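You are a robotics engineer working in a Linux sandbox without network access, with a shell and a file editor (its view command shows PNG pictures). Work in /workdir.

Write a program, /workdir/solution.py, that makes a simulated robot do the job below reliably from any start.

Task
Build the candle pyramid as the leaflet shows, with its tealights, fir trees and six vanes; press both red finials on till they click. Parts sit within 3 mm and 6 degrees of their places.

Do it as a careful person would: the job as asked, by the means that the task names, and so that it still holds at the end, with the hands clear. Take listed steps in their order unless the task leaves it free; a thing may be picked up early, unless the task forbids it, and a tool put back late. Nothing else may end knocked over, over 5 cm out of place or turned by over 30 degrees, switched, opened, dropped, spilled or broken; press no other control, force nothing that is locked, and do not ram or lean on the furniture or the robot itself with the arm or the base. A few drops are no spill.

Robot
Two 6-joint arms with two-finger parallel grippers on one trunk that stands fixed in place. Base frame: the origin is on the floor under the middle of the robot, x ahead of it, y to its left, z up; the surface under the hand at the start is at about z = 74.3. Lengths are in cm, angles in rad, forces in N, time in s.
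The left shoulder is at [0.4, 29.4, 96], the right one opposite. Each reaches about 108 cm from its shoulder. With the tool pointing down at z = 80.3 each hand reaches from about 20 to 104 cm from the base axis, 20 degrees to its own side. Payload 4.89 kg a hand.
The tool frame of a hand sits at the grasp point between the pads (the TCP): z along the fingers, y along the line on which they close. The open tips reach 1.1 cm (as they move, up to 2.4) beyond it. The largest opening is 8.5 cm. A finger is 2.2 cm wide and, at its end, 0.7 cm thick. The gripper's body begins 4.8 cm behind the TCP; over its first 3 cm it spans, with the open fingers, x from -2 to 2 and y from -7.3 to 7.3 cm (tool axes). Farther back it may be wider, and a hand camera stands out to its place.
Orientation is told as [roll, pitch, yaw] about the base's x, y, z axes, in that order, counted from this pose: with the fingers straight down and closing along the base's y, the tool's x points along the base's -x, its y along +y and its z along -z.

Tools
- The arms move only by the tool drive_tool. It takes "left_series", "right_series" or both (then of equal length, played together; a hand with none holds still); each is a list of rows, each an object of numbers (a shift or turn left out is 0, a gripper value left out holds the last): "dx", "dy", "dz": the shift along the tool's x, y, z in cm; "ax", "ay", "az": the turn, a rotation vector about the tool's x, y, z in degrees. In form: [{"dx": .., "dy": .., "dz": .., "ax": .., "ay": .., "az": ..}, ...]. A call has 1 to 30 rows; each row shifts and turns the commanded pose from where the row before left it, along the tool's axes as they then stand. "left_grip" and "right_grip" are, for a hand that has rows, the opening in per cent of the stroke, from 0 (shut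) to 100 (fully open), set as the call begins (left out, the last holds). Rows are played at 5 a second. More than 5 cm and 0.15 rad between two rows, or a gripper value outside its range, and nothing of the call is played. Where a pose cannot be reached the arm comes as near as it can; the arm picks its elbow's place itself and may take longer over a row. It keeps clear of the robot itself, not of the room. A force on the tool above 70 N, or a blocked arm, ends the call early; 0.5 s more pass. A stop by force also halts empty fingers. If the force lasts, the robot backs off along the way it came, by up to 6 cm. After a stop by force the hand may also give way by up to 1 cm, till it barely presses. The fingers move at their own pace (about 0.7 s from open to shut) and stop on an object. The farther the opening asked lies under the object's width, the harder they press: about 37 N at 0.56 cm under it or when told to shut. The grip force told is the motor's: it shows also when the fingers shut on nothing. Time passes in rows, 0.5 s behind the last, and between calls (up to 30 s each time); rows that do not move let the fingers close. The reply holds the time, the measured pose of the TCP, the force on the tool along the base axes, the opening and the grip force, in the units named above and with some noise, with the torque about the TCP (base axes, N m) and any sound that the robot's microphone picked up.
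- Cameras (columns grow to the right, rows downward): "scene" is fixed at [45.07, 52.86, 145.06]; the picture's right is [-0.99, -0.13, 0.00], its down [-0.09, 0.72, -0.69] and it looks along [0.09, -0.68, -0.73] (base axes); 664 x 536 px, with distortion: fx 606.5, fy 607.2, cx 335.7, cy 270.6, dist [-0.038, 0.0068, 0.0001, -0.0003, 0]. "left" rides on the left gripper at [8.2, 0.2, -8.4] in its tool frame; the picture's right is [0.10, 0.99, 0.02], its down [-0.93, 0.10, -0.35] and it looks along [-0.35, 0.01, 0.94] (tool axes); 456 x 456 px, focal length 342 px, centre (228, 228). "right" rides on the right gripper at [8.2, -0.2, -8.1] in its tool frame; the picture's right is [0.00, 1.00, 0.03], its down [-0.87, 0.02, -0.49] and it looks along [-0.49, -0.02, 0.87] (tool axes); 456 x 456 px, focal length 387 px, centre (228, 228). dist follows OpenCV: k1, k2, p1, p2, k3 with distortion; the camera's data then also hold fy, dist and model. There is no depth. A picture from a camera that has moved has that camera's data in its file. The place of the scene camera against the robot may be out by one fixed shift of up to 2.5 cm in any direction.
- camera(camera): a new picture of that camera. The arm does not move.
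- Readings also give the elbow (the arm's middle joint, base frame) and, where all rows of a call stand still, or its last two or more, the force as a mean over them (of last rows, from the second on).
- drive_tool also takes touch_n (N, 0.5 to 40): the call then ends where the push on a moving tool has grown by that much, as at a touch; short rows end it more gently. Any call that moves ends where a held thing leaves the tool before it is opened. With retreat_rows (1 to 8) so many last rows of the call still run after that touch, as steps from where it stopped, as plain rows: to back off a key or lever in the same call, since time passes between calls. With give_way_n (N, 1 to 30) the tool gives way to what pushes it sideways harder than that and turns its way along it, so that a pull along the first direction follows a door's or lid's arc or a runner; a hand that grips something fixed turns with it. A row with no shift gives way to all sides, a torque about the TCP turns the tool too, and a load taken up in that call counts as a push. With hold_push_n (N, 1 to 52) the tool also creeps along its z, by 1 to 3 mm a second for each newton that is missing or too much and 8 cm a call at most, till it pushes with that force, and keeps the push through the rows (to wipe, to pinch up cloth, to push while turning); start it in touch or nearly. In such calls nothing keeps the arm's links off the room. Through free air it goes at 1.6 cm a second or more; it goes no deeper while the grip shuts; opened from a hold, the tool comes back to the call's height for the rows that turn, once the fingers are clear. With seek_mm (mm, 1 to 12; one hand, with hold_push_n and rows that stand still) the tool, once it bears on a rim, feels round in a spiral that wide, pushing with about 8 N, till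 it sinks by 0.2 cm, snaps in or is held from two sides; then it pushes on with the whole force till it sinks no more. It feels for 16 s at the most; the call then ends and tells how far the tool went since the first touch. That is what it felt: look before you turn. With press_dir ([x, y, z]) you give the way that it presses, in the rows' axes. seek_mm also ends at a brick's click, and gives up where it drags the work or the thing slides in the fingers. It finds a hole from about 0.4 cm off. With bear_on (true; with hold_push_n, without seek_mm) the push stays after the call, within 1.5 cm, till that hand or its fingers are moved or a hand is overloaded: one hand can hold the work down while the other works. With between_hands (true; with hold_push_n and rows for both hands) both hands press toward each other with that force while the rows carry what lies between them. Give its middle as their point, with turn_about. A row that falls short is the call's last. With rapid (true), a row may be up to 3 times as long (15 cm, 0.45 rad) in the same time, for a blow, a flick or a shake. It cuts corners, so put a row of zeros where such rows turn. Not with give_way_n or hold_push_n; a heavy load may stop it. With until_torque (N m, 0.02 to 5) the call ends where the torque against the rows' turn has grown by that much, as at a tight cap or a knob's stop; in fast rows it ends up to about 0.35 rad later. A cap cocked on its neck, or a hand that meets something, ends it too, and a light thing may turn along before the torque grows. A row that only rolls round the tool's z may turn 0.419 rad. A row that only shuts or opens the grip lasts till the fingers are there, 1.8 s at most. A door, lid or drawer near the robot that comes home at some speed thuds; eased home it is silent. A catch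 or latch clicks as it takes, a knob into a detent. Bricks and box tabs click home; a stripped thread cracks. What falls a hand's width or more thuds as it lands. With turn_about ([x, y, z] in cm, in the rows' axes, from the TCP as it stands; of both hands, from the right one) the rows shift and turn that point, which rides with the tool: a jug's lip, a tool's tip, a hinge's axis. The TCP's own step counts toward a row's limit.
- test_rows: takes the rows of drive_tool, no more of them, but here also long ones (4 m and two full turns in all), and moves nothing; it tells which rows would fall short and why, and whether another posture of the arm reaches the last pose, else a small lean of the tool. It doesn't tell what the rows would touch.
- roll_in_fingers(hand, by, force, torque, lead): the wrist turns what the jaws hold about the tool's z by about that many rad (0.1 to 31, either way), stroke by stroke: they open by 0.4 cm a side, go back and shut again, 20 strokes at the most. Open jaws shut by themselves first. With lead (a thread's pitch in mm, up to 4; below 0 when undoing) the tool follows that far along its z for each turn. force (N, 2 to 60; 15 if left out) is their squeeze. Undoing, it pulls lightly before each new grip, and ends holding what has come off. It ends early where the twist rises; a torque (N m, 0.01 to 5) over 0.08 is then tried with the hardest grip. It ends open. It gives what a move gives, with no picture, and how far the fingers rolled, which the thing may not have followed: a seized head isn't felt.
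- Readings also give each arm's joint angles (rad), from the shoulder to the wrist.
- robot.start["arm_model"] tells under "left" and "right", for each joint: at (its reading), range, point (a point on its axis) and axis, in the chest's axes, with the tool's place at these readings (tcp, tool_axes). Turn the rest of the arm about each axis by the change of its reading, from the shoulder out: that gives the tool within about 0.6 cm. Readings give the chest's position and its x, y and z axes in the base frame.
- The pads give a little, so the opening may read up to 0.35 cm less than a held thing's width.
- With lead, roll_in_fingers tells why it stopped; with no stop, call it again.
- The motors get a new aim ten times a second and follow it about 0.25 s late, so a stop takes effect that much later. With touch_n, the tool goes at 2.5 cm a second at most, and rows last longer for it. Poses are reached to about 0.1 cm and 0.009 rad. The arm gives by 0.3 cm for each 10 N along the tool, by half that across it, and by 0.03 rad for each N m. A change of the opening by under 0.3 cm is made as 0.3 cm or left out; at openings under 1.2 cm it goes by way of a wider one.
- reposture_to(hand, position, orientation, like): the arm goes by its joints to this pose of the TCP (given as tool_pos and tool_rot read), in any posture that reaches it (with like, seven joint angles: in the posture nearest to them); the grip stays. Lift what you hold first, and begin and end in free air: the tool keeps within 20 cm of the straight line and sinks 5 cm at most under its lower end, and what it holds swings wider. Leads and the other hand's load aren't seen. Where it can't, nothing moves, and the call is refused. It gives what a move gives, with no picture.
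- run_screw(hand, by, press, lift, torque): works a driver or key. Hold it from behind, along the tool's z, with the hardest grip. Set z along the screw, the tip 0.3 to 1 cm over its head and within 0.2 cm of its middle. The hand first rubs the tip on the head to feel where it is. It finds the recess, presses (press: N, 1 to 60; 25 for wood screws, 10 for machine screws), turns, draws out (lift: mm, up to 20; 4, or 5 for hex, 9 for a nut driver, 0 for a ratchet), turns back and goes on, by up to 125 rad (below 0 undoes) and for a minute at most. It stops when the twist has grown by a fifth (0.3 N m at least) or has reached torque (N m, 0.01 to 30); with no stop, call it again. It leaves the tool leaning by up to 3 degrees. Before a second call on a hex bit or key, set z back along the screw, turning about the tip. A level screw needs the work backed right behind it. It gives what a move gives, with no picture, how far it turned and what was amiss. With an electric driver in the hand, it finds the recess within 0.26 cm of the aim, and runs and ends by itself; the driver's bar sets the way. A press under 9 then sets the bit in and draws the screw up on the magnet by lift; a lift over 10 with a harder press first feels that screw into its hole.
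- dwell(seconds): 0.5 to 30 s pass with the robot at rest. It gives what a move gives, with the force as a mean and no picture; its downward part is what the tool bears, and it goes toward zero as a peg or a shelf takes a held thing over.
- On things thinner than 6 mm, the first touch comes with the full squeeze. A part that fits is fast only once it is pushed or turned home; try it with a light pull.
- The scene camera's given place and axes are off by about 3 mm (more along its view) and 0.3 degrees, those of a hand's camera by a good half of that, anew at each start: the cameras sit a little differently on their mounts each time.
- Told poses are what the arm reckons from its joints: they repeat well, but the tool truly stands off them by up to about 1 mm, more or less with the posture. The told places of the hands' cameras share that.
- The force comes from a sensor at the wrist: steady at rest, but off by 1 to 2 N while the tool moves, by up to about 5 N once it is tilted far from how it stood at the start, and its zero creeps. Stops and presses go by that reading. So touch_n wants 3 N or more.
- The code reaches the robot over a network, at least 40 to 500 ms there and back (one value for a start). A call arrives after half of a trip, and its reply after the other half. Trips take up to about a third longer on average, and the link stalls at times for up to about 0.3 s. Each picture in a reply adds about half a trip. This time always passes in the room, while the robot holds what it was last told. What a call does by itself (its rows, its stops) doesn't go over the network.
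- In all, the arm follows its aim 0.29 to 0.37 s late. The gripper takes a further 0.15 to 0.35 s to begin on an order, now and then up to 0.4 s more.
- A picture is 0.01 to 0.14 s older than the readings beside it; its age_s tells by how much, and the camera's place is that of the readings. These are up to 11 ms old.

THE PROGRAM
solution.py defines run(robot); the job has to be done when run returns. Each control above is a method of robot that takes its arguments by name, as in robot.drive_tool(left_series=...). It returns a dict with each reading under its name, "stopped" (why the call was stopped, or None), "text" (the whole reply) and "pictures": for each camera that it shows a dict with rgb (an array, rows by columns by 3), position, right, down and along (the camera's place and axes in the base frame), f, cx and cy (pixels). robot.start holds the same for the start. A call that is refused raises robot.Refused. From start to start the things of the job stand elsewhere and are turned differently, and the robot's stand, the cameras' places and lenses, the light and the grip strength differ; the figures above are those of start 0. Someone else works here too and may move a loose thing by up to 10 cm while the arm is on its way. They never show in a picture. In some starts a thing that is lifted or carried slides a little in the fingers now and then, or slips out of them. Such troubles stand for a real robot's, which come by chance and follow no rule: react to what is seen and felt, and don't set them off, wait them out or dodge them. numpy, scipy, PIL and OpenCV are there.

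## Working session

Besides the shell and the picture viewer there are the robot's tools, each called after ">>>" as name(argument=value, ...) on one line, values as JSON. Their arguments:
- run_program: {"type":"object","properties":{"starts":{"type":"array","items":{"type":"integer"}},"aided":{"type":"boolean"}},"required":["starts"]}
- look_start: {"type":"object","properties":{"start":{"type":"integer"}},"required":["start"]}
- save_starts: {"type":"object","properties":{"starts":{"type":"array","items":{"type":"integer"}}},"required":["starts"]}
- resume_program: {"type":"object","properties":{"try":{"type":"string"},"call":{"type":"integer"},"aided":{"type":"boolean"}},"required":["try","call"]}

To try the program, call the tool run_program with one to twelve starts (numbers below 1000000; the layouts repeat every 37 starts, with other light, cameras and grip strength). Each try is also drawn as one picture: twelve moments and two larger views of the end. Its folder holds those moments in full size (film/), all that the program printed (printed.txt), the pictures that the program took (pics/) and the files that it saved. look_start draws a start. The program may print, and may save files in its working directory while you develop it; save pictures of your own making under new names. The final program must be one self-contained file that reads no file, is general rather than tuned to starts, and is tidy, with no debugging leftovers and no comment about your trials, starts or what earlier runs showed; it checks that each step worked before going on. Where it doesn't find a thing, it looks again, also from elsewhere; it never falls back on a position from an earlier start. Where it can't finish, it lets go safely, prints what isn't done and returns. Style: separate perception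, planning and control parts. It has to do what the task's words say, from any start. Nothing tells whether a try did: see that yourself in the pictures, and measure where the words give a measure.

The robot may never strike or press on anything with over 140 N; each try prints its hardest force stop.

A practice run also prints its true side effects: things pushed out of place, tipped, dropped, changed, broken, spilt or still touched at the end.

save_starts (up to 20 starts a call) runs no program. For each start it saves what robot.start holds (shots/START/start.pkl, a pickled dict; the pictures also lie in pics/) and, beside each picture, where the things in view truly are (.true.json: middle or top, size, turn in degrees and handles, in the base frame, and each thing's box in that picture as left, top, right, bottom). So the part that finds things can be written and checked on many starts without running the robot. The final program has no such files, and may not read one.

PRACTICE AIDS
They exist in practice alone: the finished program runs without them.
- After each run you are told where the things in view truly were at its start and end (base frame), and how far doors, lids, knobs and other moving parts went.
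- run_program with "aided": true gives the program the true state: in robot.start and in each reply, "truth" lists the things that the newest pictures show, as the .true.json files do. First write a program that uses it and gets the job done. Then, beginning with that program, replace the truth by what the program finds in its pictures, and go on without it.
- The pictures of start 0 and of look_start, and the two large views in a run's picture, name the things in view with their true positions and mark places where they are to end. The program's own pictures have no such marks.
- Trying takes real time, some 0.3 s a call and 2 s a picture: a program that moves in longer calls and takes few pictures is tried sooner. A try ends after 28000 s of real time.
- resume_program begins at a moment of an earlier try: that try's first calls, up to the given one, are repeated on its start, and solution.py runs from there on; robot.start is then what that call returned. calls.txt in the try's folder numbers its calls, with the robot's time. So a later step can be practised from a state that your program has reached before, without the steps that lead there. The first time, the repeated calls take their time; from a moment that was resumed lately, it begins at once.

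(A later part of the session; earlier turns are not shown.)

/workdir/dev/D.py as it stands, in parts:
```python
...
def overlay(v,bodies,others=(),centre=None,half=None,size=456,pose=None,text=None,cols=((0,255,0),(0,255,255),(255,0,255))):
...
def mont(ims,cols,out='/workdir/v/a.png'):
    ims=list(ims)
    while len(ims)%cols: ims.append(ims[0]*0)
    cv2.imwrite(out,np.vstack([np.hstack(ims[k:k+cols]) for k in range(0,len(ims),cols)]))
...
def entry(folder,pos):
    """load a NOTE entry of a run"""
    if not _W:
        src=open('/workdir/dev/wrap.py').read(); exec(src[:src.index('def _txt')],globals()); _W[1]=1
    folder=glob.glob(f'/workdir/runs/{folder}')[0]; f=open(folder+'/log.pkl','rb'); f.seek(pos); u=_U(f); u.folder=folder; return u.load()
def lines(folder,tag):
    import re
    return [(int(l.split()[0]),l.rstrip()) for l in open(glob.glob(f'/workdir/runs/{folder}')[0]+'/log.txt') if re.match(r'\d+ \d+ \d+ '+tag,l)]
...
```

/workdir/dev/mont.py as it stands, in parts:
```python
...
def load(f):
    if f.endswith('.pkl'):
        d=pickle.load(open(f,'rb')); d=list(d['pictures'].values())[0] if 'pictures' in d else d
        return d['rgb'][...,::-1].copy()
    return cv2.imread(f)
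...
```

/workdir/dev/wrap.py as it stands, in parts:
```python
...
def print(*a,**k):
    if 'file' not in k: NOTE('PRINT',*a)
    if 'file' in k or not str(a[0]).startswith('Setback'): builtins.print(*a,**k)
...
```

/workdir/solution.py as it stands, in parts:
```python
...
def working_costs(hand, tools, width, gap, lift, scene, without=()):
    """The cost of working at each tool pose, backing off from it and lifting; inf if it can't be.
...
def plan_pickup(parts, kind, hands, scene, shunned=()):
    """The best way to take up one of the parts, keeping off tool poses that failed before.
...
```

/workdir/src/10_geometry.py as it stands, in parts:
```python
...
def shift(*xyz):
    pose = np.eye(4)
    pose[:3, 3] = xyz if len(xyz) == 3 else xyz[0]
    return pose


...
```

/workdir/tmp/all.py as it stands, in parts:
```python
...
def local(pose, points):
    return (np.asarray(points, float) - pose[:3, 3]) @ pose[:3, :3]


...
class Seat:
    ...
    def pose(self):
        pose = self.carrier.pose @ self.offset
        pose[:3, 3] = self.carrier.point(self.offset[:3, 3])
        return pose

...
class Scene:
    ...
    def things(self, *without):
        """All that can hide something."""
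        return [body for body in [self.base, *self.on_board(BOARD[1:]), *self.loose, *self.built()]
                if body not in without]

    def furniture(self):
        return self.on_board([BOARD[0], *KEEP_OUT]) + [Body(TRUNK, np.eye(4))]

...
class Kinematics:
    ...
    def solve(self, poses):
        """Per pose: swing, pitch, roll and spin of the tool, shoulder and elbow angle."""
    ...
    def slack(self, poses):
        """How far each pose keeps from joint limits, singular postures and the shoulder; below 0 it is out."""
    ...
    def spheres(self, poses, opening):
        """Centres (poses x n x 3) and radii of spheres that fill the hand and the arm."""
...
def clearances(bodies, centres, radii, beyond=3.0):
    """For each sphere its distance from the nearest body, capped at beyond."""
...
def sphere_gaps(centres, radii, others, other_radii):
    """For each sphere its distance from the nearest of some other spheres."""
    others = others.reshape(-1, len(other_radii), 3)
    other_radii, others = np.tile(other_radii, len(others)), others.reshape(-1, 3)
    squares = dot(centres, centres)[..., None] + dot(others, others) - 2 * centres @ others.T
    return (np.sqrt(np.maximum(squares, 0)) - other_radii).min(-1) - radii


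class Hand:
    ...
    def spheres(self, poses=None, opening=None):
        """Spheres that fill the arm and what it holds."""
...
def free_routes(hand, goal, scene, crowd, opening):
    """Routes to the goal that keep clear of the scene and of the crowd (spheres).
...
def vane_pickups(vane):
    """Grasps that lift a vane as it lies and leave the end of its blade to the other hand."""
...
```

```bash
cd /workdir && cat src/20_models.py
```

```text
# ============================================================================ part models
# Every part has its z axis upward as it stands in the pyramid. The whole kit shares one
# scale, which is measured on the base plate.

WOOD, BROWN, RED, GREEN, FELT, TABLE, BRASS, STEEL, HOLE, BLACK = range(10)

POST_X = 9.625
RING_CENTRES = [(a * 5.985, b * 4.925) for b in (1, -1) for a in (-1, 1)]
BEARING_TOP, BEARING_DEPTH = 0.27, 1.18
DISC_FOOT, DISC_TOP, SPINDLE_TOP = 1.6, 2.57, 20.19
TREE_HOLES = [2.72 * heading((120 * k - 90) * DEG) + DISC_TOP * EZ for k in range(3)]
TREE_PEG = 0.85
POST_PEG, POST_SHOULDER, POST_TOP = 1.3, 13.32, 15.52
BAR_HEIGHT = 1.16
HUB_DISC, HUB_BORE = 1.31, 2.3
SLOTS = [turn(EZ * 60 * k * DEG) @ shift(2.618, 0, HUB_DISC) for k in range(6)]
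TENON, BLOCK_TOP = 1.27, 1.66
BLADE_PITCH = 27.7 * DEG
BLADE = shift(0, 0, 0.943) @ turn(EX * BLADE_PITCH)
FINIAL_TOP = 2.96
MAT, MAT_Z, TABLE_Z, TABLE_EDGE = (-39.45, 39.45, -24.0, 10.5), -1.9, -2.8, -28


def base_shape():
    plate = [Prism(mirrored([(11.778, 5.99), (9.863, 7.906)]), -1.41, 0, BROWN),
             Prism(mirrored([(12.13, 6.17), (10.04, 8.26)]), MAT_Z, -1.41, BROWN),
             Lathe([(1.03, 0), (1.03, BEARING_TOP), (0, BEARING_TOP)], BRASS)]
    rings = [Ring(1.96, 2.263, 0.51, BRASS, centre) for centre in RING_CENTRES]
    return Shape(plate + rings, [round_hole(side * POST_X * EX, 0.53) for side in (1, -1)], 0.4)


def tealight_shape():
    return Shape([Lathe([(0, 0), (1.845, 0), (1.845, 1.4)], STEEL),
                  Lathe([(1.5, 1.44), (1.755, 1.5), (0, 1.5)], RED)])


def turntable_shape():
    return Shape([Lathe([(0, 0), (0.2, 0), (0.285, 0.12), (0.285, DISC_FOOT)], STEEL),
                  Lathe([(0, DISC_FOOT), (4.16, DISC_FOOT), (4.16, DISC_TOP), (0.666, DISC_TOP),
                         (0.666, 9.35), (0.45, 9.55), (0, 9.55)], WOOD),
                  Lathe([(0.285, 9.55), (0.285, 19.98), (0.12, SPINDLE_TOP), (0, SPINDLE_TOP)], STEEL)],
                 [round_hole(hole, 0.33) for hole in TREE_HOLES])


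def tree_shape():
    return Shape([Lathe([(0, 0), (0.21, 0), (0.283, 0.07), (0.283, TREE_PEG)], WOOD),
                  Lathe([(0, TREE_PEG), (0.665, TREE_PEG), (0.665, 1.62)], BROWN),
                  Lathe([(0, 1.62), (1.147, 1.62), (1.147, 2.5), (0.61, 3.36), (0.968, 3.36), (0.968, 3.62),
                         (0.45, 4.57), (0.69, 4.57), (0.69, 4.85), (0, 6.24)], GREEN)], spacing=0.15)


def post_shape():
    return Shape([Lathe([(0, 0), (0.4, 0), (0.48, 0.08), (0.48, POST_PEG), (0.958, POST_PEG), (0.958, 2.68),
                         (0.7, 2.96), (0.9, 3.51), (0.67, 4.01), (0.862, 4.71), (0.862, 10.2), (0.68, 10.9),
                         (0.9, 11.4), (0.68, 11.87), (0.958, 12.12), (0.958, POST_SHOULDER),
                         (0.383, POST_SHOULDER), (0.383, 15.42), (0.28, POST_TOP), (0, POST_TOP)], WOOD)])


def crossbar_shape():
    corner = [10.28, 0.54] + 0.695 * heading(np.array([0, 30, 60, 90]) * DEG)[:, :2]
    holes = [round_hole(np.array([x, 0, z]), 0.44, facing)
             for x in (-POST_X, 0, POST_X) for z, facing in ((BAR_HEIGHT, 1), (0, -1))]
    return Shape([Prism(mirrored(corner), 0, BAR_HEIGHT, BROWN)], holes, 0.3)


def finial_shape():
    return Shape([Lathe([(0, 0), (0.92, 0), (0.92, 1.09), (0.55, 1.38), (0.81, 1.73), (0.81, 2.03),
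                         (0.56, 2.38), (0, FINIAL_TOP)], RED)], [round_hole(np.zeros(3), 0.42, -1)], 0.15)


def hub_shape():
    underside = shift(0, 0, -HUB_DISC) @ turn(EX * np.pi)
    holes = [slot(pose @ face, 0.523, 0.296) for pose in SLOTS for face in (np.eye(4), underside)]
    return Shape([Lathe([(0, 0), (3.555, 0), (3.555, HUB_DISC), (0.844, HUB_DISC), (0.844, 3.54),
                         (0.51, 3.96), (0, 3.96)], BROWN)], holes + [round_hole(np.zeros(3), 0.38, -1)])


def blade_half_width(x):
    return 0.58 + 0.242 * x


def vane_shape():
    half = np.array([(7.298, 0.327), (7.1, 0.9), (6.621, 1.667), (6.36, 1.923), (5.95, 2.02), (0.45, 0.69)])
    return Shape([Prism(rectangle(0.733, 0.548), 0, BLOCK_TOP, RED),
                  Prism(rectangle(0.458, 0.222), -TENON, 0, WOOD),
                  Prism(np.vstack([half, half[::-1] * [1, -1]]), -0.12, 0.12, WOOD, BLADE)], spacing=0.15)


BASE = base_shape()
SHAPES = {"tealight": tealight_shape(), "turntable": turntable_shape(), "tree": tree_shape(),
          "post": post_shape(), "crossbar": crossbar_shape(), "finial": finial_shape(),
          "hub": hub_shape(), "vane": vane_shape()}
KINDS = {shape: kind for kind, shape in SHAPES.items()}
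COUNTS = {"tealight": 4, "turntable": 1, "tree": 3, "post": 2, "crossbar": 1, "finial": 2, "hub": 1, "vane": 6}

# In the leaflet's order: what carries each kind, its places there, and how far it slides in.
JOINTS = {"tealight": ("base", [shift(x, y, 0.09) for x, y in RING_CENTRES], 0.42),
          "turntable": ("base", [shift(0, 0, BEARING_TOP - BEARING_DEPTH)], BEARING_DEPTH),
          "tree": ("turntable", [shift(hole - TREE_PEG * EZ) for hole in TREE_HOLES], TREE_PEG),
          "post": ("base", [shift(side * POST_X, 0, -POST_PEG) for side in (1, -1)], POST_PEG),
          "crossbar": ("base", [shift(0, 0, POST_SHOULDER - POST_PEG)], POST_TOP - POST_SHOULDER),
          "finial": ("post", [shift(0, 0, POST_SHOULDER + BAR_HEIGHT)], POST_TOP - POST_SHOULDER - BAR_HEIGHT),
          "hub": ("turntable", [shift(0, 0, SPINDLE_TOP - HUB_BORE)], HUB_BORE),
          "vane": ("hub", SLOTS, TENON)}
RIDERS = {"turntable": "tree", "hub": "vane"}


def box(x0, x1, y0, y1, z0, z1, paint=WOOD):
    return Prism(np.array([(x1, y0), (x1, y1), (x0, y1), (x0, y0)], float), z0, z1, paint)


def board_shapes():
    """The kit's board with its holders, in the frame of the base plate that is fixed to it."""
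    holders = [(x, y, 1.16, 0.96, 1.37) for x in (16.89, 28.95) for y in (-3.75, -11.27, -18.8)]
    holders += [(x, -7.23, 1.06, 1.06, 0.91) for x in (-17.87, -23.65, -29.44)]
    holders += [(x, 3.88, 1.35, 1.35, 1.37) for x in (-29.44, -35.24)] + [(-20.75, 3.88, 1.5, 1.5, 1.55)]
    holders += [(x, -20.07, 0.48, 2.0, 0.74) for x in (-5.79, 5.79)]
    return ([Shape([box(*MAT, TABLE_Z, MAT_Z, FELT)], spacing=2.0)]
            + [Shape([box(x - a, x + a, y - b, y + b, MAT_Z, MAT_Z + h)]) for x, y, a, b, h in holders])


def keep_out_shapes():
    """Room left for the table, the leaflet's stand, the tray and the cloth, in the same frame."""
    leaflet = Prism(np.array([(22, TABLE_Z), (60, TABLE_Z), (60, 30), (33, 30)], float), -30, 30, WOOD,
                    frame(np.zeros(3), EZ, EX))
    return [Shape([solid], spacing=5.0) for solid in (
        box(-70, 70, -29.5, 60, TABLE_Z - 4, TABLE_Z), leaflet, box(32, 62, 17, 50, TABLE_Z, 0),
        box(43, 62, 0, 15, TABLE_Z, 1.5))]


BOARD, KEEP_OUT = board_shapes(), keep_out_shapes()
UNSURVEYED = [Shape([box(-48, right, -28, 16, TABLE_Z, top)], spacing=5.0) for right, top in ((-10, 20), (50, 5))]
TRUNK = Shape([box(-30, 16, -70, 70, 0, 81)], spacing=10.0)


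def ground_height(x, y, inset=0.0):
    """The height of base plate, board or table at a place in the base plate's frame."""
    return np.select([np.max([abs(x) - 11.8, abs(y) - 7.9, 0.7 * (abs(x) + abs(y) - 17.8)], 0) < -inset,
                      np.max([abs(x) - MAT[1], MAT[2] - y, y - MAT[3]], 0) < -inset], [0, MAT_Z], TABLE_Z)


def tip_reach(opening):
    """How far the finger tips stand beyond the TCP; the linkage swings them out as they close."""
    return np.sqrt(5.715 ** 2 - (opening / 2 - 0.57) ** 2) - 3.28


@lru_cache(maxsize=None)
def finger_shape(opening):
    tip, gap = tip_reach(opening), opening / 2
    solids = []
    for half_x, y0, y1, z0, z1 in ((1.1, gap, gap + 0.7, tip - 3.75, tip),
                                   (0.8, gap + 0.7, gap + 1.4, tip - 4.5, tip - 0.6),
                                   (1.9, gap, gap + 3.3, tip - 7.5, tip - 4.0),
                                   (2.0, 0, 7.2, -10, -4.8), (4.0, 0, 4.2, -28, -8)):
        solids += [box(-half_x, half_x, y0, y1, z0, z1, BLACK), box(-half_x, half_x, -y1, -y0, z0, z1, BLACK)]
    return Shape(solids, spacing=2.0)


@lru_cache(maxsize=None)
def hand_spheres(opening):
    """Spheres (x, y, z, radius) that fill the gripper and its camera, in the tool frame."""
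    tip, gap = tip_reach(opening), opening / 2
    finger = [(x, gap + 0.35, tip - back, 0.35)
              for x in (-0.75, -0.25, 0.25, 0.75) for back in (0.35, 0.95, 1.7, 2.5, 3.4)]
    finger += [(0, gap + 0.75, tip - back, 0.72) for back in (1.25, 2.3, 3.4)]
    finger += [(x, gap + 0.8, tip - 4.7, 0.8) for x in (-1.1, 1.1)]
    knuckle, elbow = np.array([gap + 2.2, tip - 5.3]), np.array([5.3 + 0.23 * gap, -6.6 - 0.5 * gap])
    finger += [(x, *(knuckle + k * (elbow - knuckle)), 1.1) for x in (-0.6, 0.6) for k in (0, 0.35, 0.7, 1)]
    finger += [(0, 1.2, -6.7, 2.0), (0, 2.5, -8.5, 2.1)]
    body = [(0, 0, z, 4.2) for z in (-12, -15, -18, -21, -24, -27)]
    body += [(-5, 0, -9.4, 1.9), (-5, 0, -11.5, 1.9), (8.2, 0, -9.9, 2.3), (5.6, 0, -11.2, 1.5)]
    return np.vstack([finger, np.array(finger) * [1, -1, 1, 1], body])
```

```bash
cd /workdir && sed -n '560p;575p;577p' runs/024_start28/calls.txt | cut -c1-300; ls runs/024_start28 runs/024_start28/film; ls runs/024_start28/pics | tr '\n' ' ' | cut -c1-1500 | tail -c 600
```

```text
560 942.8 s drive_tool
575 967.6 s drive_tool
577 975.5 s drive_tool
runs/024_start28:
calls.txt
film
film.png
log.pkl
log.txt
pics
printed.txt
raw.txt
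solution.py

runs/024_start28/film:
00_0s.png
01_43s.png
02_102s.png
03_161s.png
04_256s.png
05_399s.png
06_548s.png
07_758s.png
08_935s.png
09_1159s.png
10_1364s.png
11_1606s.png
.json 102_left.png 103_right.json 103_right.png 107_right.json 107_right.png 110_right.json 110_right.png 114_right.json 114_right.png 123_right.json 123_right.png 128_right.json 128_right.png 131_left.json 131_left.png 134_left.json 134_left.png 140_left.json 140_left.png 141_right.json 141_right.png 147_right.json 147_right.png 151_right.json 151_right.png 154_right.json 154_right.png 161_right.json 161_right.png 165_right.json 165_right.png 169_left.json 169_left.png 172_left.json 172_left.png 178_left.json 178_left.png 179_right.json 179_right.png 182_right.json 182_right.png 185_right.js
```

```bash
cd /workdir/dev && cat > t28.py <<'E'
from D import *
F='024_start28'
b=entry(F,1181623)[1]; sc=b.scene; L,R=b.rig.hands
V={}
for pos in (1240532,1247163,1255637,1265030,1271660):
    e=entry(F,pos)
    for v in e[2]: V[v.name]=v
    if pos==1247163: vR=e[4][0][0]
    if pos==1265030: vL=e[4][0][0]
for k,v in V.items(): print(k,*[(local(sc.base.pose,v.tools[h.side][:3,3]),h.kinematics.solve(v.tools[h.side])[0,:4]) for h in (L,R)])
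built=[p for p in sc.built()]
def rep(h,poses,op):
    c,r=h.spheres([h.pose,*poses],op); g=np.array([clearances([p],c,r,8.) for p in built]); i,k,s=np.unravel_index(g.argmin(),g.shape)
    return len(poses),built[i].kind,k,s,r[s],round(g.min(),2),local(sc.base.pose,c[k,s])
def tr(h,o,a,g,op,n):
    h.pose=a; h.opening=op; seen=set()
    for seed in range(60,90,1):
        h.trail=[a]*seed
        p=next(free_routes(h,g,sc,o.spheres(),op),None)
        if p is not None and abs(len(p)-n)<=1:
            s=str(rep(h,p,op))
            if s not in seen: print(' ',s); seen.add(s)
K=list(V); T=lambda k,s:V[k].tools[s]
R.load=vR; R.pose=T('559_left','right'); R.opening=1.1
print('560'); tr(L,R,T('559_left','left'),T('562_left','left'),2.,13)
R.pose=T('567_right','right')
print('565'); tr(L,R,T('562_left','left'),T('567_right','left'),2.,14)
R.load=None; L.load=vL; L.pose=T('574_left','left'); L.opening=.3
print('575'); tr(R,L,T('574_left','right'),R.rest,2.,20)
R.pose=R.rest
print('577'); tr(L,R,T('574_left','left'),T('580_left','left'),.3,28)
E
OMP_NUM_THREADS=1 timeout 500 python t28.py
```

```text
553_right (array([-9.21,  6.36, 27.34]), array([-0.35,  0.47, -0.67, -2.54])) (array([15.74, -3.65,  6.41]), array([ 0.13,  0.01, -0.05, -1.54]))
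556_right (array([-9.22,  6.37, 27.34]), array([-0.35,  0.47, -0.67, -2.54])) (array([-24.6 ,  -9.28,   9.34]), array([-0.88, -0.46,  0.81, -1.47]))
559_left (array([-32.24,  -2.34,  18.7 ]), array([-0.  ,  0.53, -0.63, -2.64])) (array([-24.6 ,  -9.29,   9.34]), array([-0.88, -0.47,  0.81, -1.47]))
562_left (array([-37.43, -16.15,  17.2 ]), array([ 0.38,  0.31, -1.07, -1.39])) (array([-24.58,  -9.28,   9.35]), array([-0.88, -0.47,  0.81, -1.47]))
567_right (array([-19.03,  -3.34,  17.85]), array([-0.46,  0.35,  0.  , -1.05])) (array([-24.58,  -9.28,   9.23]), array([-0.88, -0.47,  0.82, -1.47]))
568_left (array([-19.03,  -3.37,  17.86]), array([-0.46,  0.35, -0.  , -1.05])) (array([-24.58,  -9.28,   9.23]), array([-0.88, -0.47,  0.82, -1.47]))
574_left (array([-19.38,  -4.97,  13.5 ]), array([-0.47,  0.34,  0.01, -1.03])) (array([-24.97, -12.75,  11.92]), array([-0.94, -0.42,  0.84, -1.41]))
580_left (array([-9.13, -2.77, 21.56]), array([-0.47, -1.24, -0.37,  1.8 ])) (array([ 36.57, -13.41,  34.8 ]), array([ 0.69, -0.  ,  0.  , -0.7 ]))
583_right (array([-9.15, -2.76, 21.57]), array([-0.47, -1.24, -0.37,  1.8 ])) (array([ 3.51,  2.82, 25.94]), array([ 0.17,  0.38, -0.7 , -0.55]))
586_right (array([-9.14, -2.77, 21.57]), array([-0.47, -1.24, -0.37,  1.8 ])) (array([-4.28,  6.12, 25.88]), array([-0.23,  0.7 ,  0.01,  1.56]))
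560
  (14, 'tealight', np.int64(0), np.int64(0), np.float64(0.35), np.float64(8.0), array([-29.75,  -2.34,  18.05]))
  (13, 'tealight', np.int64(0), np.int64(0), np.float64(0.35), np.float64(8.0), array([-29.75,  -2.34,  18.05]))
565
  (14, 'tealight', np.int64(0), np.int64(0), np.float64(0.35), np.float64(8.0), array([-36.3 , -14.05,  16.22]))
  (13, 'tealight', np.int64(0), np.int64(0), np.float64(0.35), np.float64(8.0), array([-36.3 , -14.05,  16.22]))
  (15, 'tealight', np.int64(0), np.int64(0), np.float64(0.35), np.float64(8.0), array([-36.3 , -14.05,  16.22]))
575
  (19, 'tealight', np.int64(0), np.int64(0), np.float64(0.35), np.float64(8.0), array([-24.32, -12.06,   9.52]))
  (20, 'tealight', np.int64(0), np.int64(0), np.float64(0.35), np.float64(8.0), array([-24.32, -12.06,   9.52]))
  (19, 'hub', np.int64(7), np.int64(55), np.float64(0.72), np.float64(7.57), array([  1.42, -11.77,  17.42]))
  (19, 'hub', np.int64(7), np.int64(35), np.float64(0.35), np.float64(6.73), array([  0.71, -10.5 ,  19.14]))
577
  (27, 'hub', np.int64(27), np.int64(102), np.float64(0.0), np.float64(1.32), array([-1.82, -0.41, 20.81]))
  (28, 'hub', np.int64(28), np.int64(102), np.float64(0.0), np.float64(1.32), array([-1.82, -0.41, 20.81]))
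  (29, 'hub', np.int64(29), np.int64(102), np.float64(0.0), np.float64(1.32), array([-1.82, -0.41, 20.81]))
```

```bash
cd /workdir/dev && cat > t.py <<'E'
from D import *
F='024_start28'
b=entry(F,1181623)[1]; sc=b.scene
V={}
for pos in (1222815,1240532,1247163,1255637,1265030,1271660):
    e=entry(F,pos)
    for v in (e[2] if e[0]=='refit' else e[5]): V[v.name]=v
print(list(V))
B=sc.built('post')+sc.built('crossbar')+sc.built('finial')+sc.built('hub')
mont([overlay(V[k],B,sc.things(*B),size=400,text=k) for k in ('559_left','567_right','574_left','580_left','583_right','586_right')],3)
E
OMP_NUM_THREADS=1 python t.py
```

```text
['542_right', '545_right', '553_right', '556_right', '559_left', '562_left', '567_right', '568_left', '574_left', '580_left', '583_right', '586_right']
```

View /workdir/v/a.png

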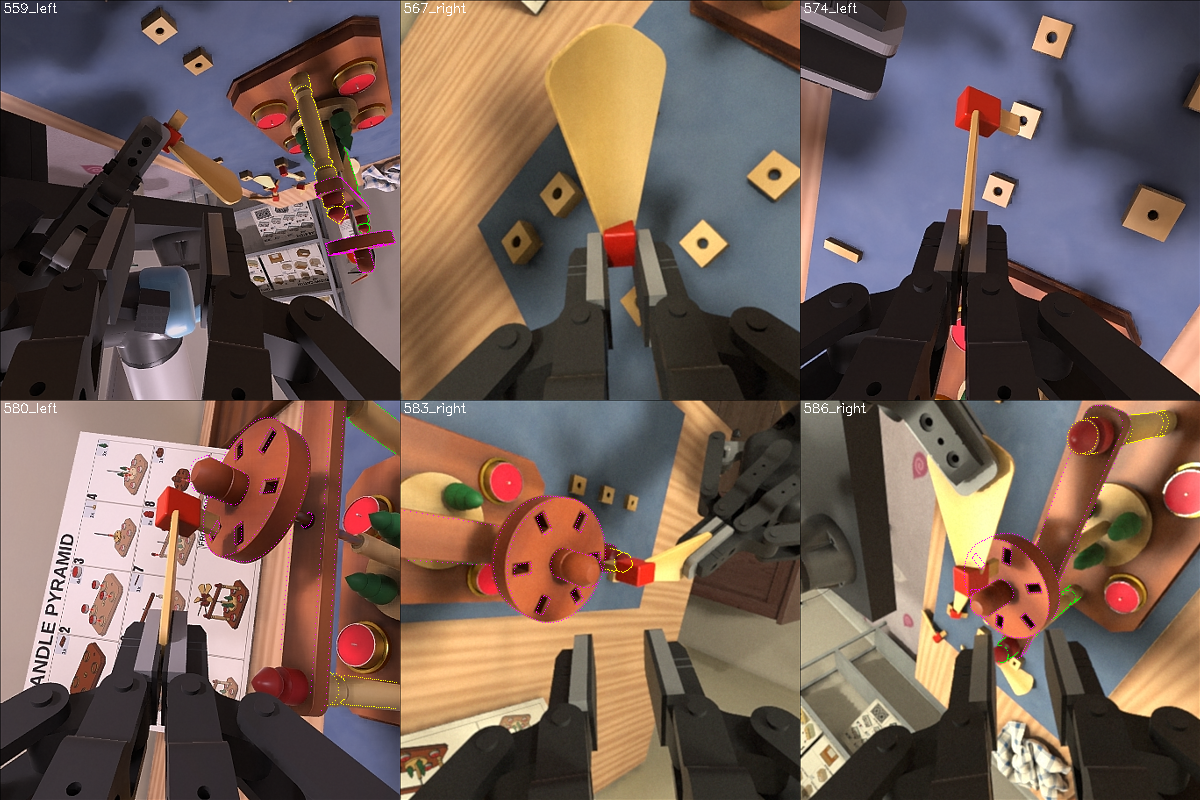

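```bash
cd /workdir/dev && sed -i "s/^built=.*/built=sc.built('post')+sc.built('crossbar')+sc.built('finial')/; /^print('560')/d; /^print('565')/d; /^print('575')/d" t28.py && cat >> t28.py <<'E'
L.trail=[L.pose]*74
p=next(free_routes(L,T('580_left','left'),sc,R.spheres(),.3))
c,r=L.spheres([L.pose,*p],.3); g=clearances(built,c,r,9.)
for k in range(0,len(p),2): print(k,local(sc.base.pose,p[k][:3,3]),L.kinematics.solve(p[k])[0,:4],g[k+1].argmin(),round(g[k+1].min(),1))
E
OMP_NUM_THREADS=1 timeout 500 python t28.py | tail -n +11
```

```text
577
  (27, 'finial', np.int64(24), np.int64(108), np.float64(0.0), np.float64(2.9), array([-8.81, -2.51, 17.31]))
  (27, 'finial', np.int64(24), np.int64(108), np.float64(0.0), np.float64(2.23), array([-8.69, -0.37, 17.8 ]))
  (27, 'finial', np.int64(24), np.int64(107), np.float64(0.0), np.float64(2.12), array([-10.77,  -0.07,  17.3 ]))
  (28, 'finial', np.int64(25), np.int64(107), np.float64(0.0), np.float64(2.14), array([-10.77,  -0.64,  17.25]))
  (28, 'finial', np.int64(25), np.int64(102), np.float64(0.0), np.float64(2.52), array([-11.08,  -0.81,  17.43]))
  (28, 'finial', np.int64(25), np.int64(108), np.float64(0.0), np.float64(1.91), array([-10.55,  -0.74,  17.08]))
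  (28, 'finial', np.int64(25), np.int64(108), np.float64(0.0), np.float64(2.13), array([-10.66,  -1.87,  16.49]))
  (29, 'finial', np.int64(26), np.int64(108), np.float64(0.0), np.float64(2.12), array([-10.92,  -1.82,  16.32]))
  (28, 'finial', np.int64(25), np.int64(108), np.float64(0.0), np.float64(2.05), array([-10.78,  -1.75,  16.39]))
  (28, 'finial', np.int64(25), np.int64(108), np.float64(0.0), np.float64(2.17), array([-10.93,  -1.13,  16.9 ]))
  (28, 'finial', np.int64(25), np.int64(108), np.float64(0.0), np.float64(3.96), array([-11.33,  -1.38,  18.91]))
  (27, 'finial', np.int64(23), np.int64(153), np.float64(0.0), np.float64(1.89), array([-8.93, -2.65, 15.4 ]))
  (29, 'finial', np.int64(26), np.int64(102), np.float64(0.0), np.float64(2.54), array([-11.14,  -1.87,  16.75]))
  (28, 'finial', np.int64(27), np.int64(20), np.float64(0.72), np.float64(4.26), array([-9.42, -1.49, 20.48]))
  (27, 'finial', np.int64(24), np.int64(108), np.float64(0.0), np.float64(1.93), array([-10.43,  -0.24,  17.32]))
  (28, 'finial', np.int64(25), np.int64(108), np.float64(0.0), np.float64(2.23), array([-11.05,  -1.55,  16.61]))
0 [-19.97  -4.81  13.25] [-0.45  0.32 -0.01 -1.02] 76 5.7
2 [-23.59  -3.82  11.73] [-0.35  0.19 -0.13 -0.98] 0 9.0
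4 [-27.92  -2.66   9.94] [-0.22  0.03 -0.26 -0.93] 0 9.0
6 [-30.85  -2.25   9.11] [-0.14 -0.09 -0.33 -0.75] 0 9.0
8 [-33.06  -2.24   8.78] [-0.09 -0.21 -0.37 -0.52] 0 9.0
10 [-35.31  -2.23   8.45] [-0.03 -0.32 -0.41 -0.28] 0 9.0
12 [-37.62  -2.22   8.11] [ 0.03 -0.44 -0.46 -0.04] 0 9.0
14 [-40.01  -2.2    7.76] [ 0.09 -0.56 -0.5   0.21] 0 9.0
16 [-42.49  -2.19   7.4 ] [ 0.15 -0.69 -0.55  0.47] 0 9.0
18 [-42.17  -2.36   8.28] [ 0.16 -0.82 -0.58  0.76] 0 9.0
20 [-34.65  -2.98  12.33] [ 0.03 -0.98 -0.59  1.09] 0 9.0
22 [-26.46  -3.63  16.67] [-0.12 -1.13 -0.58  1.43] 0 9.0
24 [-18.11  -3.94  20.4 ] [-0.28 -1.25 -0.55  1.71] 108 4.0
26 [-10.43  -2.98  21.46] [-0.45 -1.25 -0.39  1.79] 0 4.3
```

```bash
cd /workdir/dev && cat ed.py | head -30; grep -n "^def \|^class \|^[A-Z_, ]* =" ../src/10_geometry.py | head -60; cat ../src/00_head.py; cat > t.py <<'E'
from D import *
F='024_start27'
b=entry(F,lines(F,'state')[-1][0])[1]; sc=b.scene; L,R=b.rig.hands
for p in sc.loose: print(p.kind,p.middle,local(sc.base.pose,p.middle),p.pose[:3,:3].T)
p=sc.loose[0]
for g in vane_pickups(p):
    t=p.pose@g.tool
    if t[2,2]<-.5:
        st=np.array([t,t@shift(0,0,-4.5),shift(0,0,4)@t]); sl=R.kinematics.slack(st).min(); c,r=R.kinematics.spheres(st[:2],g.opening)
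        cl=[clearances([o],c,r,1.).min() for o in sc.furniture()]
        if sl>0 or min(cl)>0: print(round(g.cost,1),round(g.width,2),t[:3,2],round(sl,2),R.kinematics.solve(t)[0],np.array(cl)[[1,5]],round(clearances(sc.things(p),c,r,1.).min(),2))
E
OMP_NUM_THREADS=1 python t.py | head -40; tail -12 ../runs/024_start27/log.txt | cut -c1-150
```

```text
def sub(f,a,b):
    import glob
    if '/' not in f: f=glob.glob(f'/workdir/src/{f}*')[0]
    s=open(f).read(); assert s.count(a)==1,(f,a,s.count(a)); open(f,'w').write(s.replace(a,b))
def redef(f,start,new):
    """replace the def/class that begins with `start` (incl. indentation) by new text"""
    import glob,re
    if '/' not in f: f=glob.glob(f'/workdir/src/{f}*')[0]
    L=open(f).read().split('\n'); idx=[i for i,l in enumerate(L) if l.startswith(start)]; assert len(idx)==1,(start,idx)
    i=idx[0]; ind=len(start)-len(start.lstrip()); j=i+1
    while j<len(L) and (not L[j].strip() or len(L[j])-len(L[j].lstrip())>ind): j+=1
    while not L[j-1].strip(): j-=1
    open(f,'w').write('\n'.join(L[:i]+(new.strip('\n').split('\n') if new else [])+L[j:]))
4:DEG = np.pi / 180
5:EX, EY, EZ = np.eye(3)
8:def unit(v):
13:def norm(v):
17:def dot(a, b):
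21:def cross(a, b):
26:def wrap(angle):
30:def angle_between(a, b):
34:def heading(angle):
38:def shift(*xyz):
44:def turn(vector):
50:def turn_vector(pose):
54:def turn_onto(a, b):
62:def about(point, rotation):
66:def frame(origin, y, z):
75:def inverse(pose):
79:def apply(pose, points):
83:def local(pose, points):
87:def yaw_of(pose):
91:def tilt_of(pose):
95:def upright(position, yaw=0.0):
99:def along(a, b, spacing):
106:def round_angles(radius, spacing):
111:def rectangle(half_x, half_y):
115:def mirrored(quarter):
121:def edge_rows(points, steps, first, second, paint):
127:class Lathe:
199:class Ring(Lathe):
217:class Prism:
272:def round_hole(centre, radius, facing=1.0):
280:def slot(pose, half_x, half_y):
288:class Outline:
300:class Shape:
"""Builds the candle pyramid: tealights, turntable, trees, posts, crossbar, finials, hub, vanes.

Sections: geometry, part models, perception, planning, control, and the job itself.
Lengths are in cm, angles in rad, poses are 4 x 4 matrices in the robot's base frame.
"""
import itertools
import time
from dataclasses import dataclass, field, replace
from functools import cached_property, lru_cache

import cv2
import numpy as np
from scipy import ndimage
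from scipy.sparse.csgraph import dijkstra
from scipy.spatial.transform import Rotation

vane [ 25.7  -40.93  74.39] [ 38.63 -21.29  -1.4 ] [[-0.95 -0.29 -0.14]
 [ 0.26 -0.42 -0.87]
 [ 0.19 -0.86  0.47]]
5.2 0.24 [ 0.3  -0.63 -0.71] -0.18 [-0.31 -0.13  0.77 -3.12  0.91  2.96] [1.   0.88] 1.0
4.0 0.24 [ 0.27 -0.47 -0.84] -0.27 [-0.01 -0.3   0.49  2.82  1.34  3.07] [0.91 1.  ] 1.0
4.0 0.24 [ 0.27 -0.47 -0.84] -0.27 [-0.01 -0.3   0.49 -0.32  1.34  3.07] [0.91 0.55] 1.0
6.7 0.24 [ 0.27 -0.47 -0.84] -0.27 [-0.02 -0.3   0.5   2.84  1.26  3.07] [1. 1.] 1.0
6.7 0.24 [ 0.27 -0.47 -0.84] -0.27 [-0.02 -0.3   0.5  -0.3   1.26  3.07] [1.   0.93] 1.0
2.0 0.24 [-0.03 -0.82 -0.57] 0.13 [-0.37  0.52  0.85 -2.56  0.46  2.67] [0.75 1.  ] -0.39
2.0 0.24 [-0.03 -0.82 -0.57] 0.13 [-0.37  0.52  0.85  0.58  0.46  2.67] [0.75 0.53] -0.39
4.7 0.24 [-0.03 -0.82 -0.57] 0.14 [-0.39  0.53  0.85 -2.55  0.44  2.66] [1. 1.] -0.29
4.7 0.24 [-0.03 -0.82 -0.57] 0.14 [-0.39  0.53  0.85  0.59  0.44  2.66] [1.   0.67] -0.29
3.5 0.24 [-0.04 -0.69 -0.72] 0.05 [-0.25  0.29  0.72 -2.88  0.35  2.75] [0.83 1.  ] 0.84
3.5 0.24 [-0.04 -0.69 -0.72] 0.05 [-0.25  0.29  0.72  0.26  0.35  2.75] [0.83 1.  ] 0.84
6.2 0.24 [-0.04 -0.69 -0.72] 0.05 [-0.26  0.3   0.72 -2.86  0.33  2.75] [1. 1.] 0.99
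6.2 0.24 [-0.04 -0.69 -0.72] 0.05 [-0.26  0.3   0.72  0.28  0.33  2.75] [1. 1.] 0.99
7.7 0.24 [-0.07 -0.54 -0.84] -0.14 [-0.09  0.15  0.56  3.12  0.2   2.81] [1. 1.] 1.0
7.7 0.24 [-0.07 -0.54 -0.84] -0.01 [-0.09  0.15  0.56 -0.02  0.2   2.81] [1. 1.] 1.0
1.9 1.11 [-0.12  0.73 -0.68] 0.2 [ 1.    0.78 -0.3   1.66  0.24  2.6 ] [0.52 1.  ] 1.0
1.9 1.11 [-0.12  0.73 -0.68] 0.2 [ 1.    0.78 -0.3  -1.48  0.24  2.6 ] [0.52 1.  ] 1.0
3.5 1.11 [-0.12  0.73 -0.68] 0.21 [ 1.    0.79 -0.29  1.66  0.23  2.59] [0.79 1.  ] 1.0
3.5 1.11 [-0.12  0.73 -0.68] 0.21 [ 1.    0.79 -0.29 -1.48  0.23  2.59] [0.79 1.  ] 1.0
2.9 1.11 [ 0.21  0.78 -0.59] 0.05 [ 1.34  0.88 -0.4   1.41  0.24  2.75] [0.61 1.  ] 1.0
2.9 1.11 [ 0.21  0.78 -0.59] 0.05 [ 1.34  0.88 -0.4  -1.73  0.24  2.75] [0.61 0.61] 1.0
4.5 1.11 [ 0.21  0.78 -0.59] 0.06 [ 1.34  0.88 -0.39  1.41  0.23  2.74] [0.85 1.  ] 1.0
4.5 1.11 [ 0.21  0.78 -0.59] 0.06 [ 1.34  0.88 -0.39 -1.73  0.23  2.74] [0.85 0.63] 1.0
2.9 1.11 [-0.43  0.59 -0.68] 0.36 [ 0.73  0.81 -0.15  1.85  0.32  2.44] [0.28 1.  ] 1.0
2.9 1.11 [-0.43  0.59 -0.68] 0.36 [ 0.73  0.81 -0.15 -1.29  0.32  2.44] [0.28 1.  ] 1.0
4.5 1.11 [-0.43  0.59 -0.68] 0.37 [ 0.73  0.81 -0.15  1.85  0.31  2.43] [0.55 1.  ] 1.0
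4.5 1.11 [-0.43  0.59 -0.68] 0.37 [ 0.73  0.81 -0.15 -1.29  0.31  2.43] [0.55 1.  ] 1.0
6.1 2.58 [-0.05  0.57 -0.82] 0.03 [ 1.08  0.57 -0.23  1.65  0.03  2.77] [0.12 1.  ] 1.0
6.1 2.58 [-0.05  0.57 -0.82] 0.03 [ 1.08  0.57 -0.23 -1.49  0.03  2.77] [0.12 1.  ] 1.0
7.0 2.58 [-0.05  0.57 -0.82] 0.03 [ 1.09  0.57 -0.22  1.65  0.01  2.77] [0.37 1.  ] 1.0
7.0 2.58 [-0.05  0.57 -0.82] 0.03 [ 1.09  0.57 -0.22 -1.49  0.01  2.77] [0.37 1.  ] 1.0
8.5 2.58 [ 0.02  0.4  -0.92] -0.08 [ 1.05  0.35 -0.21  1.73 -0.17  2.88] [0.53 1.  ] 1.0
8.5 2.58 [ 0.02  0.4  -0.92] -0.08 [ 1.05  0.35 -0.21 -1.41 -0.17  2.88] [0.53 1.  ] 1.0
7.6 2.58 [-0.11  0.72 -0.69] 0.14 [ 1.09  0.79 -0.23  1.6   0.22  2.66] [-0.38  1.  ] 1.0
7.6 2.58 [-0.11  0.72 -0.69] 0.14 [ 1.09  0.79 -0.23 -1.54  0.22  2.66] [-0.38  1.  ] 1.0
8.5 2.58 [-0.11  0.72 -0.69] 0.15 [ 1.1   0.79 -0.23  1.6   0.21  2.65] [-0.17  1.  ] 1.0
8.5 2.58 [-0.11  0.72 -0.69] 0.15 [ 1.1   0.79 -0.23 -1.55  0.21  2.65] [-0.17  1.  ] 1.0
1759410 841 1422 state
1802658 841 1422 PRINT Setback: no way to take up a vane.
1802717 841 1422 PRINT Setback: no way to take up a vane.
1802776 841 1422 PRINT Setback: no way to take up a vane.
1802835 841 1422 PRINT Setback: no way to take up a vane.
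1802894 841 1422 PRINT Setback: no way to take up a vane.
1802953 841 1422 PRINT Setback: no way to take up a vane.
1803012 841 1422 PRINT Setback: no way to take up a vane.
1803071 841 1422 PRINT Setback: no way to take up a vane.
1803130 841 1422 PRINT Setback: no way to take up a vane.
1803189 841 1422 PRINT Stopped: no way to take up a vane. Not done: 1 x vane.
1803268 845 1434 end 167.58
```

```bash
cd /workdir/dev && cat > t.py <<'E'
from D import *
F='024_start27'
b=entry(F,lines(F,'state')[-1][0])[1]; sc=b.scene; L,R=b.rig.hands
p=sc.loose[0]
print(len(sc.loose),sc.lost)
for g in vane_pickups(p):
    t=p.pose@g.tool
    if t[2,2]<-.5:
        c=working_costs(R,t[None],g.width,g.gap,4,sc,[p])
        if np.isfinite(c[0]): print(g.cost,c)
o=plan_pickup([p],'vane',[L,R],sc); print(o.cost)
E
OMP_NUM_THREADS=1 python t.py 2>&1| tail; diff <(sed -n '/^def vane_pickups/,/^def plan_pressing/p' ../runs/024_start27/solution.py) <(sed -n '/^def vane_pickups/,/^def plan_pressing/p' ../solution.py)
```

```text
1 []
Traceback (most recent call last):
  File "/workdir/dev/t.py", line 11, in <module>
    o=plan_pickup([p],'vane',[L,R],sc); print(o.cost)
  File "/workdir/tmp/all.py", line 1874, in plan_pickup
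    raise Setback(f"no way to take up a {kind}" if parts else f"a {kind} is not to be found")
D.Setback: no way to take up a vane
```

```bash
cd /workdir/dev && cat > t.py <<'E'
from D import *
F='024_start27'
b=entry(F,lines(F,'state')[-1][0])[1]; sc=b.scene; L,R=b.rig.hands
p=sc.loose[0]; print(sc.base.pose)
for g in vane_pickups(p):
    t=p.pose@g.tool
    st=np.array([t,t@shift(0,0,-4.5),shift(0,0,4)@t]); sl=R.kinematics.slack(st).min(); c,r=R.kinematics.spheres(st,g.opening)
    if t[2,2]<-.5 and sl>.06 and g.cost<3:
        print(g.cost,np.array([clearances([o],c,r,1.).min() for o in sc.furniture()]),sphere_gaps(c[:1,r>3],r[r>3],*R.neighbour).min())
E
OMP_NUM_THREADS=1 python t.py 2>&1| tail -14
```

```text
[[-0.05  1.   -0.   48.98]
 [-1.   -0.05 -0.   -3.47]
 [-0.    0.    1.   75.85]
 [ 0.    0.    0.    1.  ]]
1.9999999999999996 [-0.16  0.75  1.    1.    1.    1.  ] 29.47033625630324
1.9999999999999996 [-0.16  0.75  1.    1.    1.    0.53] 29.47033625630324
1.875 [-0.39  0.52  1.    1.    1.    1.  ] 48.175688453563936
1.875 [-0.39  0.52  1.    1.    1.    1.  ] 48.175688453563936
2.875 [-0.62  0.28  1.    1.    1.    1.  ] 45.081534651752385
2.875 [-0.62  0.28  1.    1.    1.    1.  ] 45.081534651752385
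```

```bash
cd /workdir/dev && cat e.py; sed -n 1,110p ../src/40_find.py; python - <<'E'
import pickle
s=pickle.load(open('/workdir/shots/0/start.pkl','rb')); print(s['arm_model']['right']['range'])
E
```

```text
from ed import *
redef('70','    def grip_gently(','''
    def grip_gently(self, hand, width):
        """Closes in short strokes, each a little tighter, until the pads just hold."""
        for under in np.arange(0.13, 0.3, 0.02):
            self.set_fingers(hand, width - under + 0.4)
            self.set_fingers(hand, width - under)
            first = hand.squeeze
            self.slide(hand, hand.aim)
            NOTE("gentle", under, first, hand.squeeze)
            if min(first, hand.squeeze) > 1.05:
                break

    def holds(self, hand):
        """Whether the hand still has its part. A gentle grip hardly shows in the readings, so there it looks."""
        return hand.grips or hand.load.kind == "tealight" and not is_gone(hand.load, self.view(hand), [])
''')
sub('70','if hand.load and not hand.grips:','if hand.load and not self.holds(hand):')
sub('80','''        if not hand.grips:
            part = self.release''','''        if not self.rig.holds(hand):
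            part = self.release''')


def covered(view, bodies):
    """The pixels that the bodies take up."""
    mask = np.zeros(view.rgb.shape[:2], np.uint8)
    for body in bodies:
        for hull in body.shape.hulls:
            points = local(view.pose, apply(body.parent(view), body.point(hull)))
            if points[:, 2].max() > 2.5:
                pixels = points[:, :2] / np.maximum(points[:, 2:], 0.5) * view.focal + view.centre
                cv2.fillConvexPoly(mask, cv2.convexHull(np.round(8 * pixels).astype(np.int32)), 1, shift=3)
    return mask


def peaks(score, count):
    """The flat indices of the highest local maxima."""
    found = np.flatnonzero((score == ndimage.maximum_filter(score, 7)) & (score > 0.08))
    return found[np.argsort(-score.flat[found])[:count]]


class Evidence:
    """Paint that no known thing explains: per view, and averaged on level grids over the board."""

    STEP = 0.4

    def __init__(self, views, base, known, area):
        self.views, self.base, self.cache = views, base, {}
        self.corner = np.array([area[0], area[2], 0.0])
        self.cells = int((area[1] - area[0]) / self.STEP), int((area[3] - area[2]) / self.STEP)
        x, y = np.meshgrid(*((self.corner[k] + self.STEP * np.arange(self.cells[k])) / base.scale for k in (0, 1)))
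        self.ground = np.dstack([x, y, ground_height(x, y)])
        holders = [Body(shape, base.pose, base.scale) for shape in BOARD[1:]]
        grown = lambda view, bodies: cv2.dilate(covered(view, bodies), np.ones((3, 3))).astype(np.float32)
        self.open = [1 - grown(view, [*known, *view.fingers]) for view in views]
        self.alike = [{WOOD: grown(view, holders), BROWN: grown(view, [base])} for view in views]
        self.off_board = [1 - covered(view, [Body(BOARD[0], base.pose, base.scale)]) for view in views]

    def gain(self, k, paint):
        """How much each pixel of a view speaks for the paint, and how much it counts."""
        if (k, paint) not in self.cache:
            view = self.views[k]
            alike = np.maximum(self.alike[k].get(paint, 0), self.off_board[k] * view.paint(TABLE))
            weight = self.open[k] * (1 - 0.8 * alike * view.paint(paint))
            self.cache[k, paint] = np.dstack([view.paint(paint) * (1 - alike) * weight, weight]).astype(np.float32)
        return self.cache[k, paint]

    def level(self, paint, layer):
        if ("level", paint, layer) not in self.cache:
            total = 0
            for k, view in enumerate(self.views):
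                plane = inverse(view.pose) @ self.base.pose @ shift(self.corner + layer * self.STEP * EZ)
                lens = np.array([[view.focal[0], 0, view.centre[0]], [0, view.focal[1], view.centre[1]], EZ])
                warp = lens @ (plane[:3, [0, 1, 3]] * [self.STEP, self.STEP, 1])
                total = total + cv2.warpPerspective(self.gain(k, paint), warp, self.cells,
                                                    flags=cv2.INTER_LINEAR | cv2.WARP_INVERSE_MAP)
            self.cache["level", paint, layer] = np.pad(total[..., 0] / (total[..., 1] + 0.4), 40)
        return self.cache["level", paint, layer]

    def sweep(self, probes, rotations, count):
        """The best places for a set of probes (x, y, z, paint, weight) in any of the rotations."""
        width, height = self.cells
        best, choice, poses = np.zeros((height, width), np.float32), np.zeros((height, width), int), []
        for rotation, floor in itertools.product(rotations, (TABLE_Z, -2.35, MAT_Z, -1.2, -0.55, 0.1)):
            points, paints, weights, lowest = probes(rotation)
            poses.append(shift(0, 0, self.base.scale * (floor - lowest)) @ rotation)
            cells = np.round(self.base.scale * (points + (floor - lowest) * EZ) / self.STEP).astype(int)
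            score = np.float32(-0.06 * abs(self.ground[..., 2] - floor))
            for (x, y, layer), paint, weight in zip(cells + [40, 40, 0], paints, weights):
                cv2.scaleAdd(self.level(paint, layer)[y:y + height, x:x + width], weight, score, score)
            choice[score > best] = len(poses) - 1
            best = np.maximum(best, score)
        places = self.base.scale * self.ground.reshape(-1, 3) * [1, 1, 0]
        return [self.base.pose @ shift(places[k]) @ poses[choice.flat[k]] for k in peaks(best, count)]

    def rims(self, anchors, rims):
        """For each guess, how clearly wood ends between the inner and the outer points of its rim.

        rims(eye, rows) gives those points (2 x guesses x points x 3) for the guesses in view.
        """
        total, count = np.zeros((2, len(anchors)))
        for k, view in enumerate(self.views):
            rows = view.shows(view.project(anchors))
            if rows.any():
                pixels = view.project(rims(view.eye, rows))
                colour, gain = sample(view.channels, pixels), sample(self.gain(k, WOOD), pixels)[..., 0]
                contrast, weight = norm(colour[0] - colour[1]), view.shows(pixels[0]) * sample(self.open[k], pixels[0])
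                edge = sample(view.paint(WOOD), pixels[0]) * contrast / (contrast + 15)
                total[rows] += (weight * (edge + 0.3 * (gain[0] - gain[1]))).mean(1)
                count[rows] += weight.mean(1)
        return total / (count + 0.5)


def probes_of(shape):
    """Probes about a shape's middle: inside it they look for its paint, beside it for none."""
    skin = shape.skin[shape.skin[:, 6] < FELT]

    def probes(rotation):
        points, normals = apply(rotation, skin[:, :3] - shape.middle), apply(rotation, skin[:, 3:6])
        core = np.flatnonzero(normals[:, 2] > -0.3)
        beside = points + 0.8 * unit((normals + 0.05 * points) * [1, 1, 0])
        halo = np.flatnonzero(shape.distance(local(rotation, beside) + shape.middle) > 0.5)
        core, halo = (rows[np.unique((np.arange(n) * 0.618 % 1 * len(rows)).astype(int))]
                      for rows, n in ((core, 40), (halo, 30)))
        return (np.vstack([points[core] - 0.25 * normals[core], beside[halo]]),
                skin[np.r_[core, halo], 6].astype(int),
                np.r_[np.full(len(core), 1 / len(core)), np.full(len(halo), -0.8 / len(halo))],
                apply(rotation, shape.skin[:, :3] - shape.middle)[:, 2].min())

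    return probes

[[-2.96706, 2.96706], [-1.65806, 1.95477], [0.0, 0.0], [0.03491, 2.86234], [-1.15192, 4.76475], [-2.96706, 2.96706], [-3.05433, 3.05433]]
```

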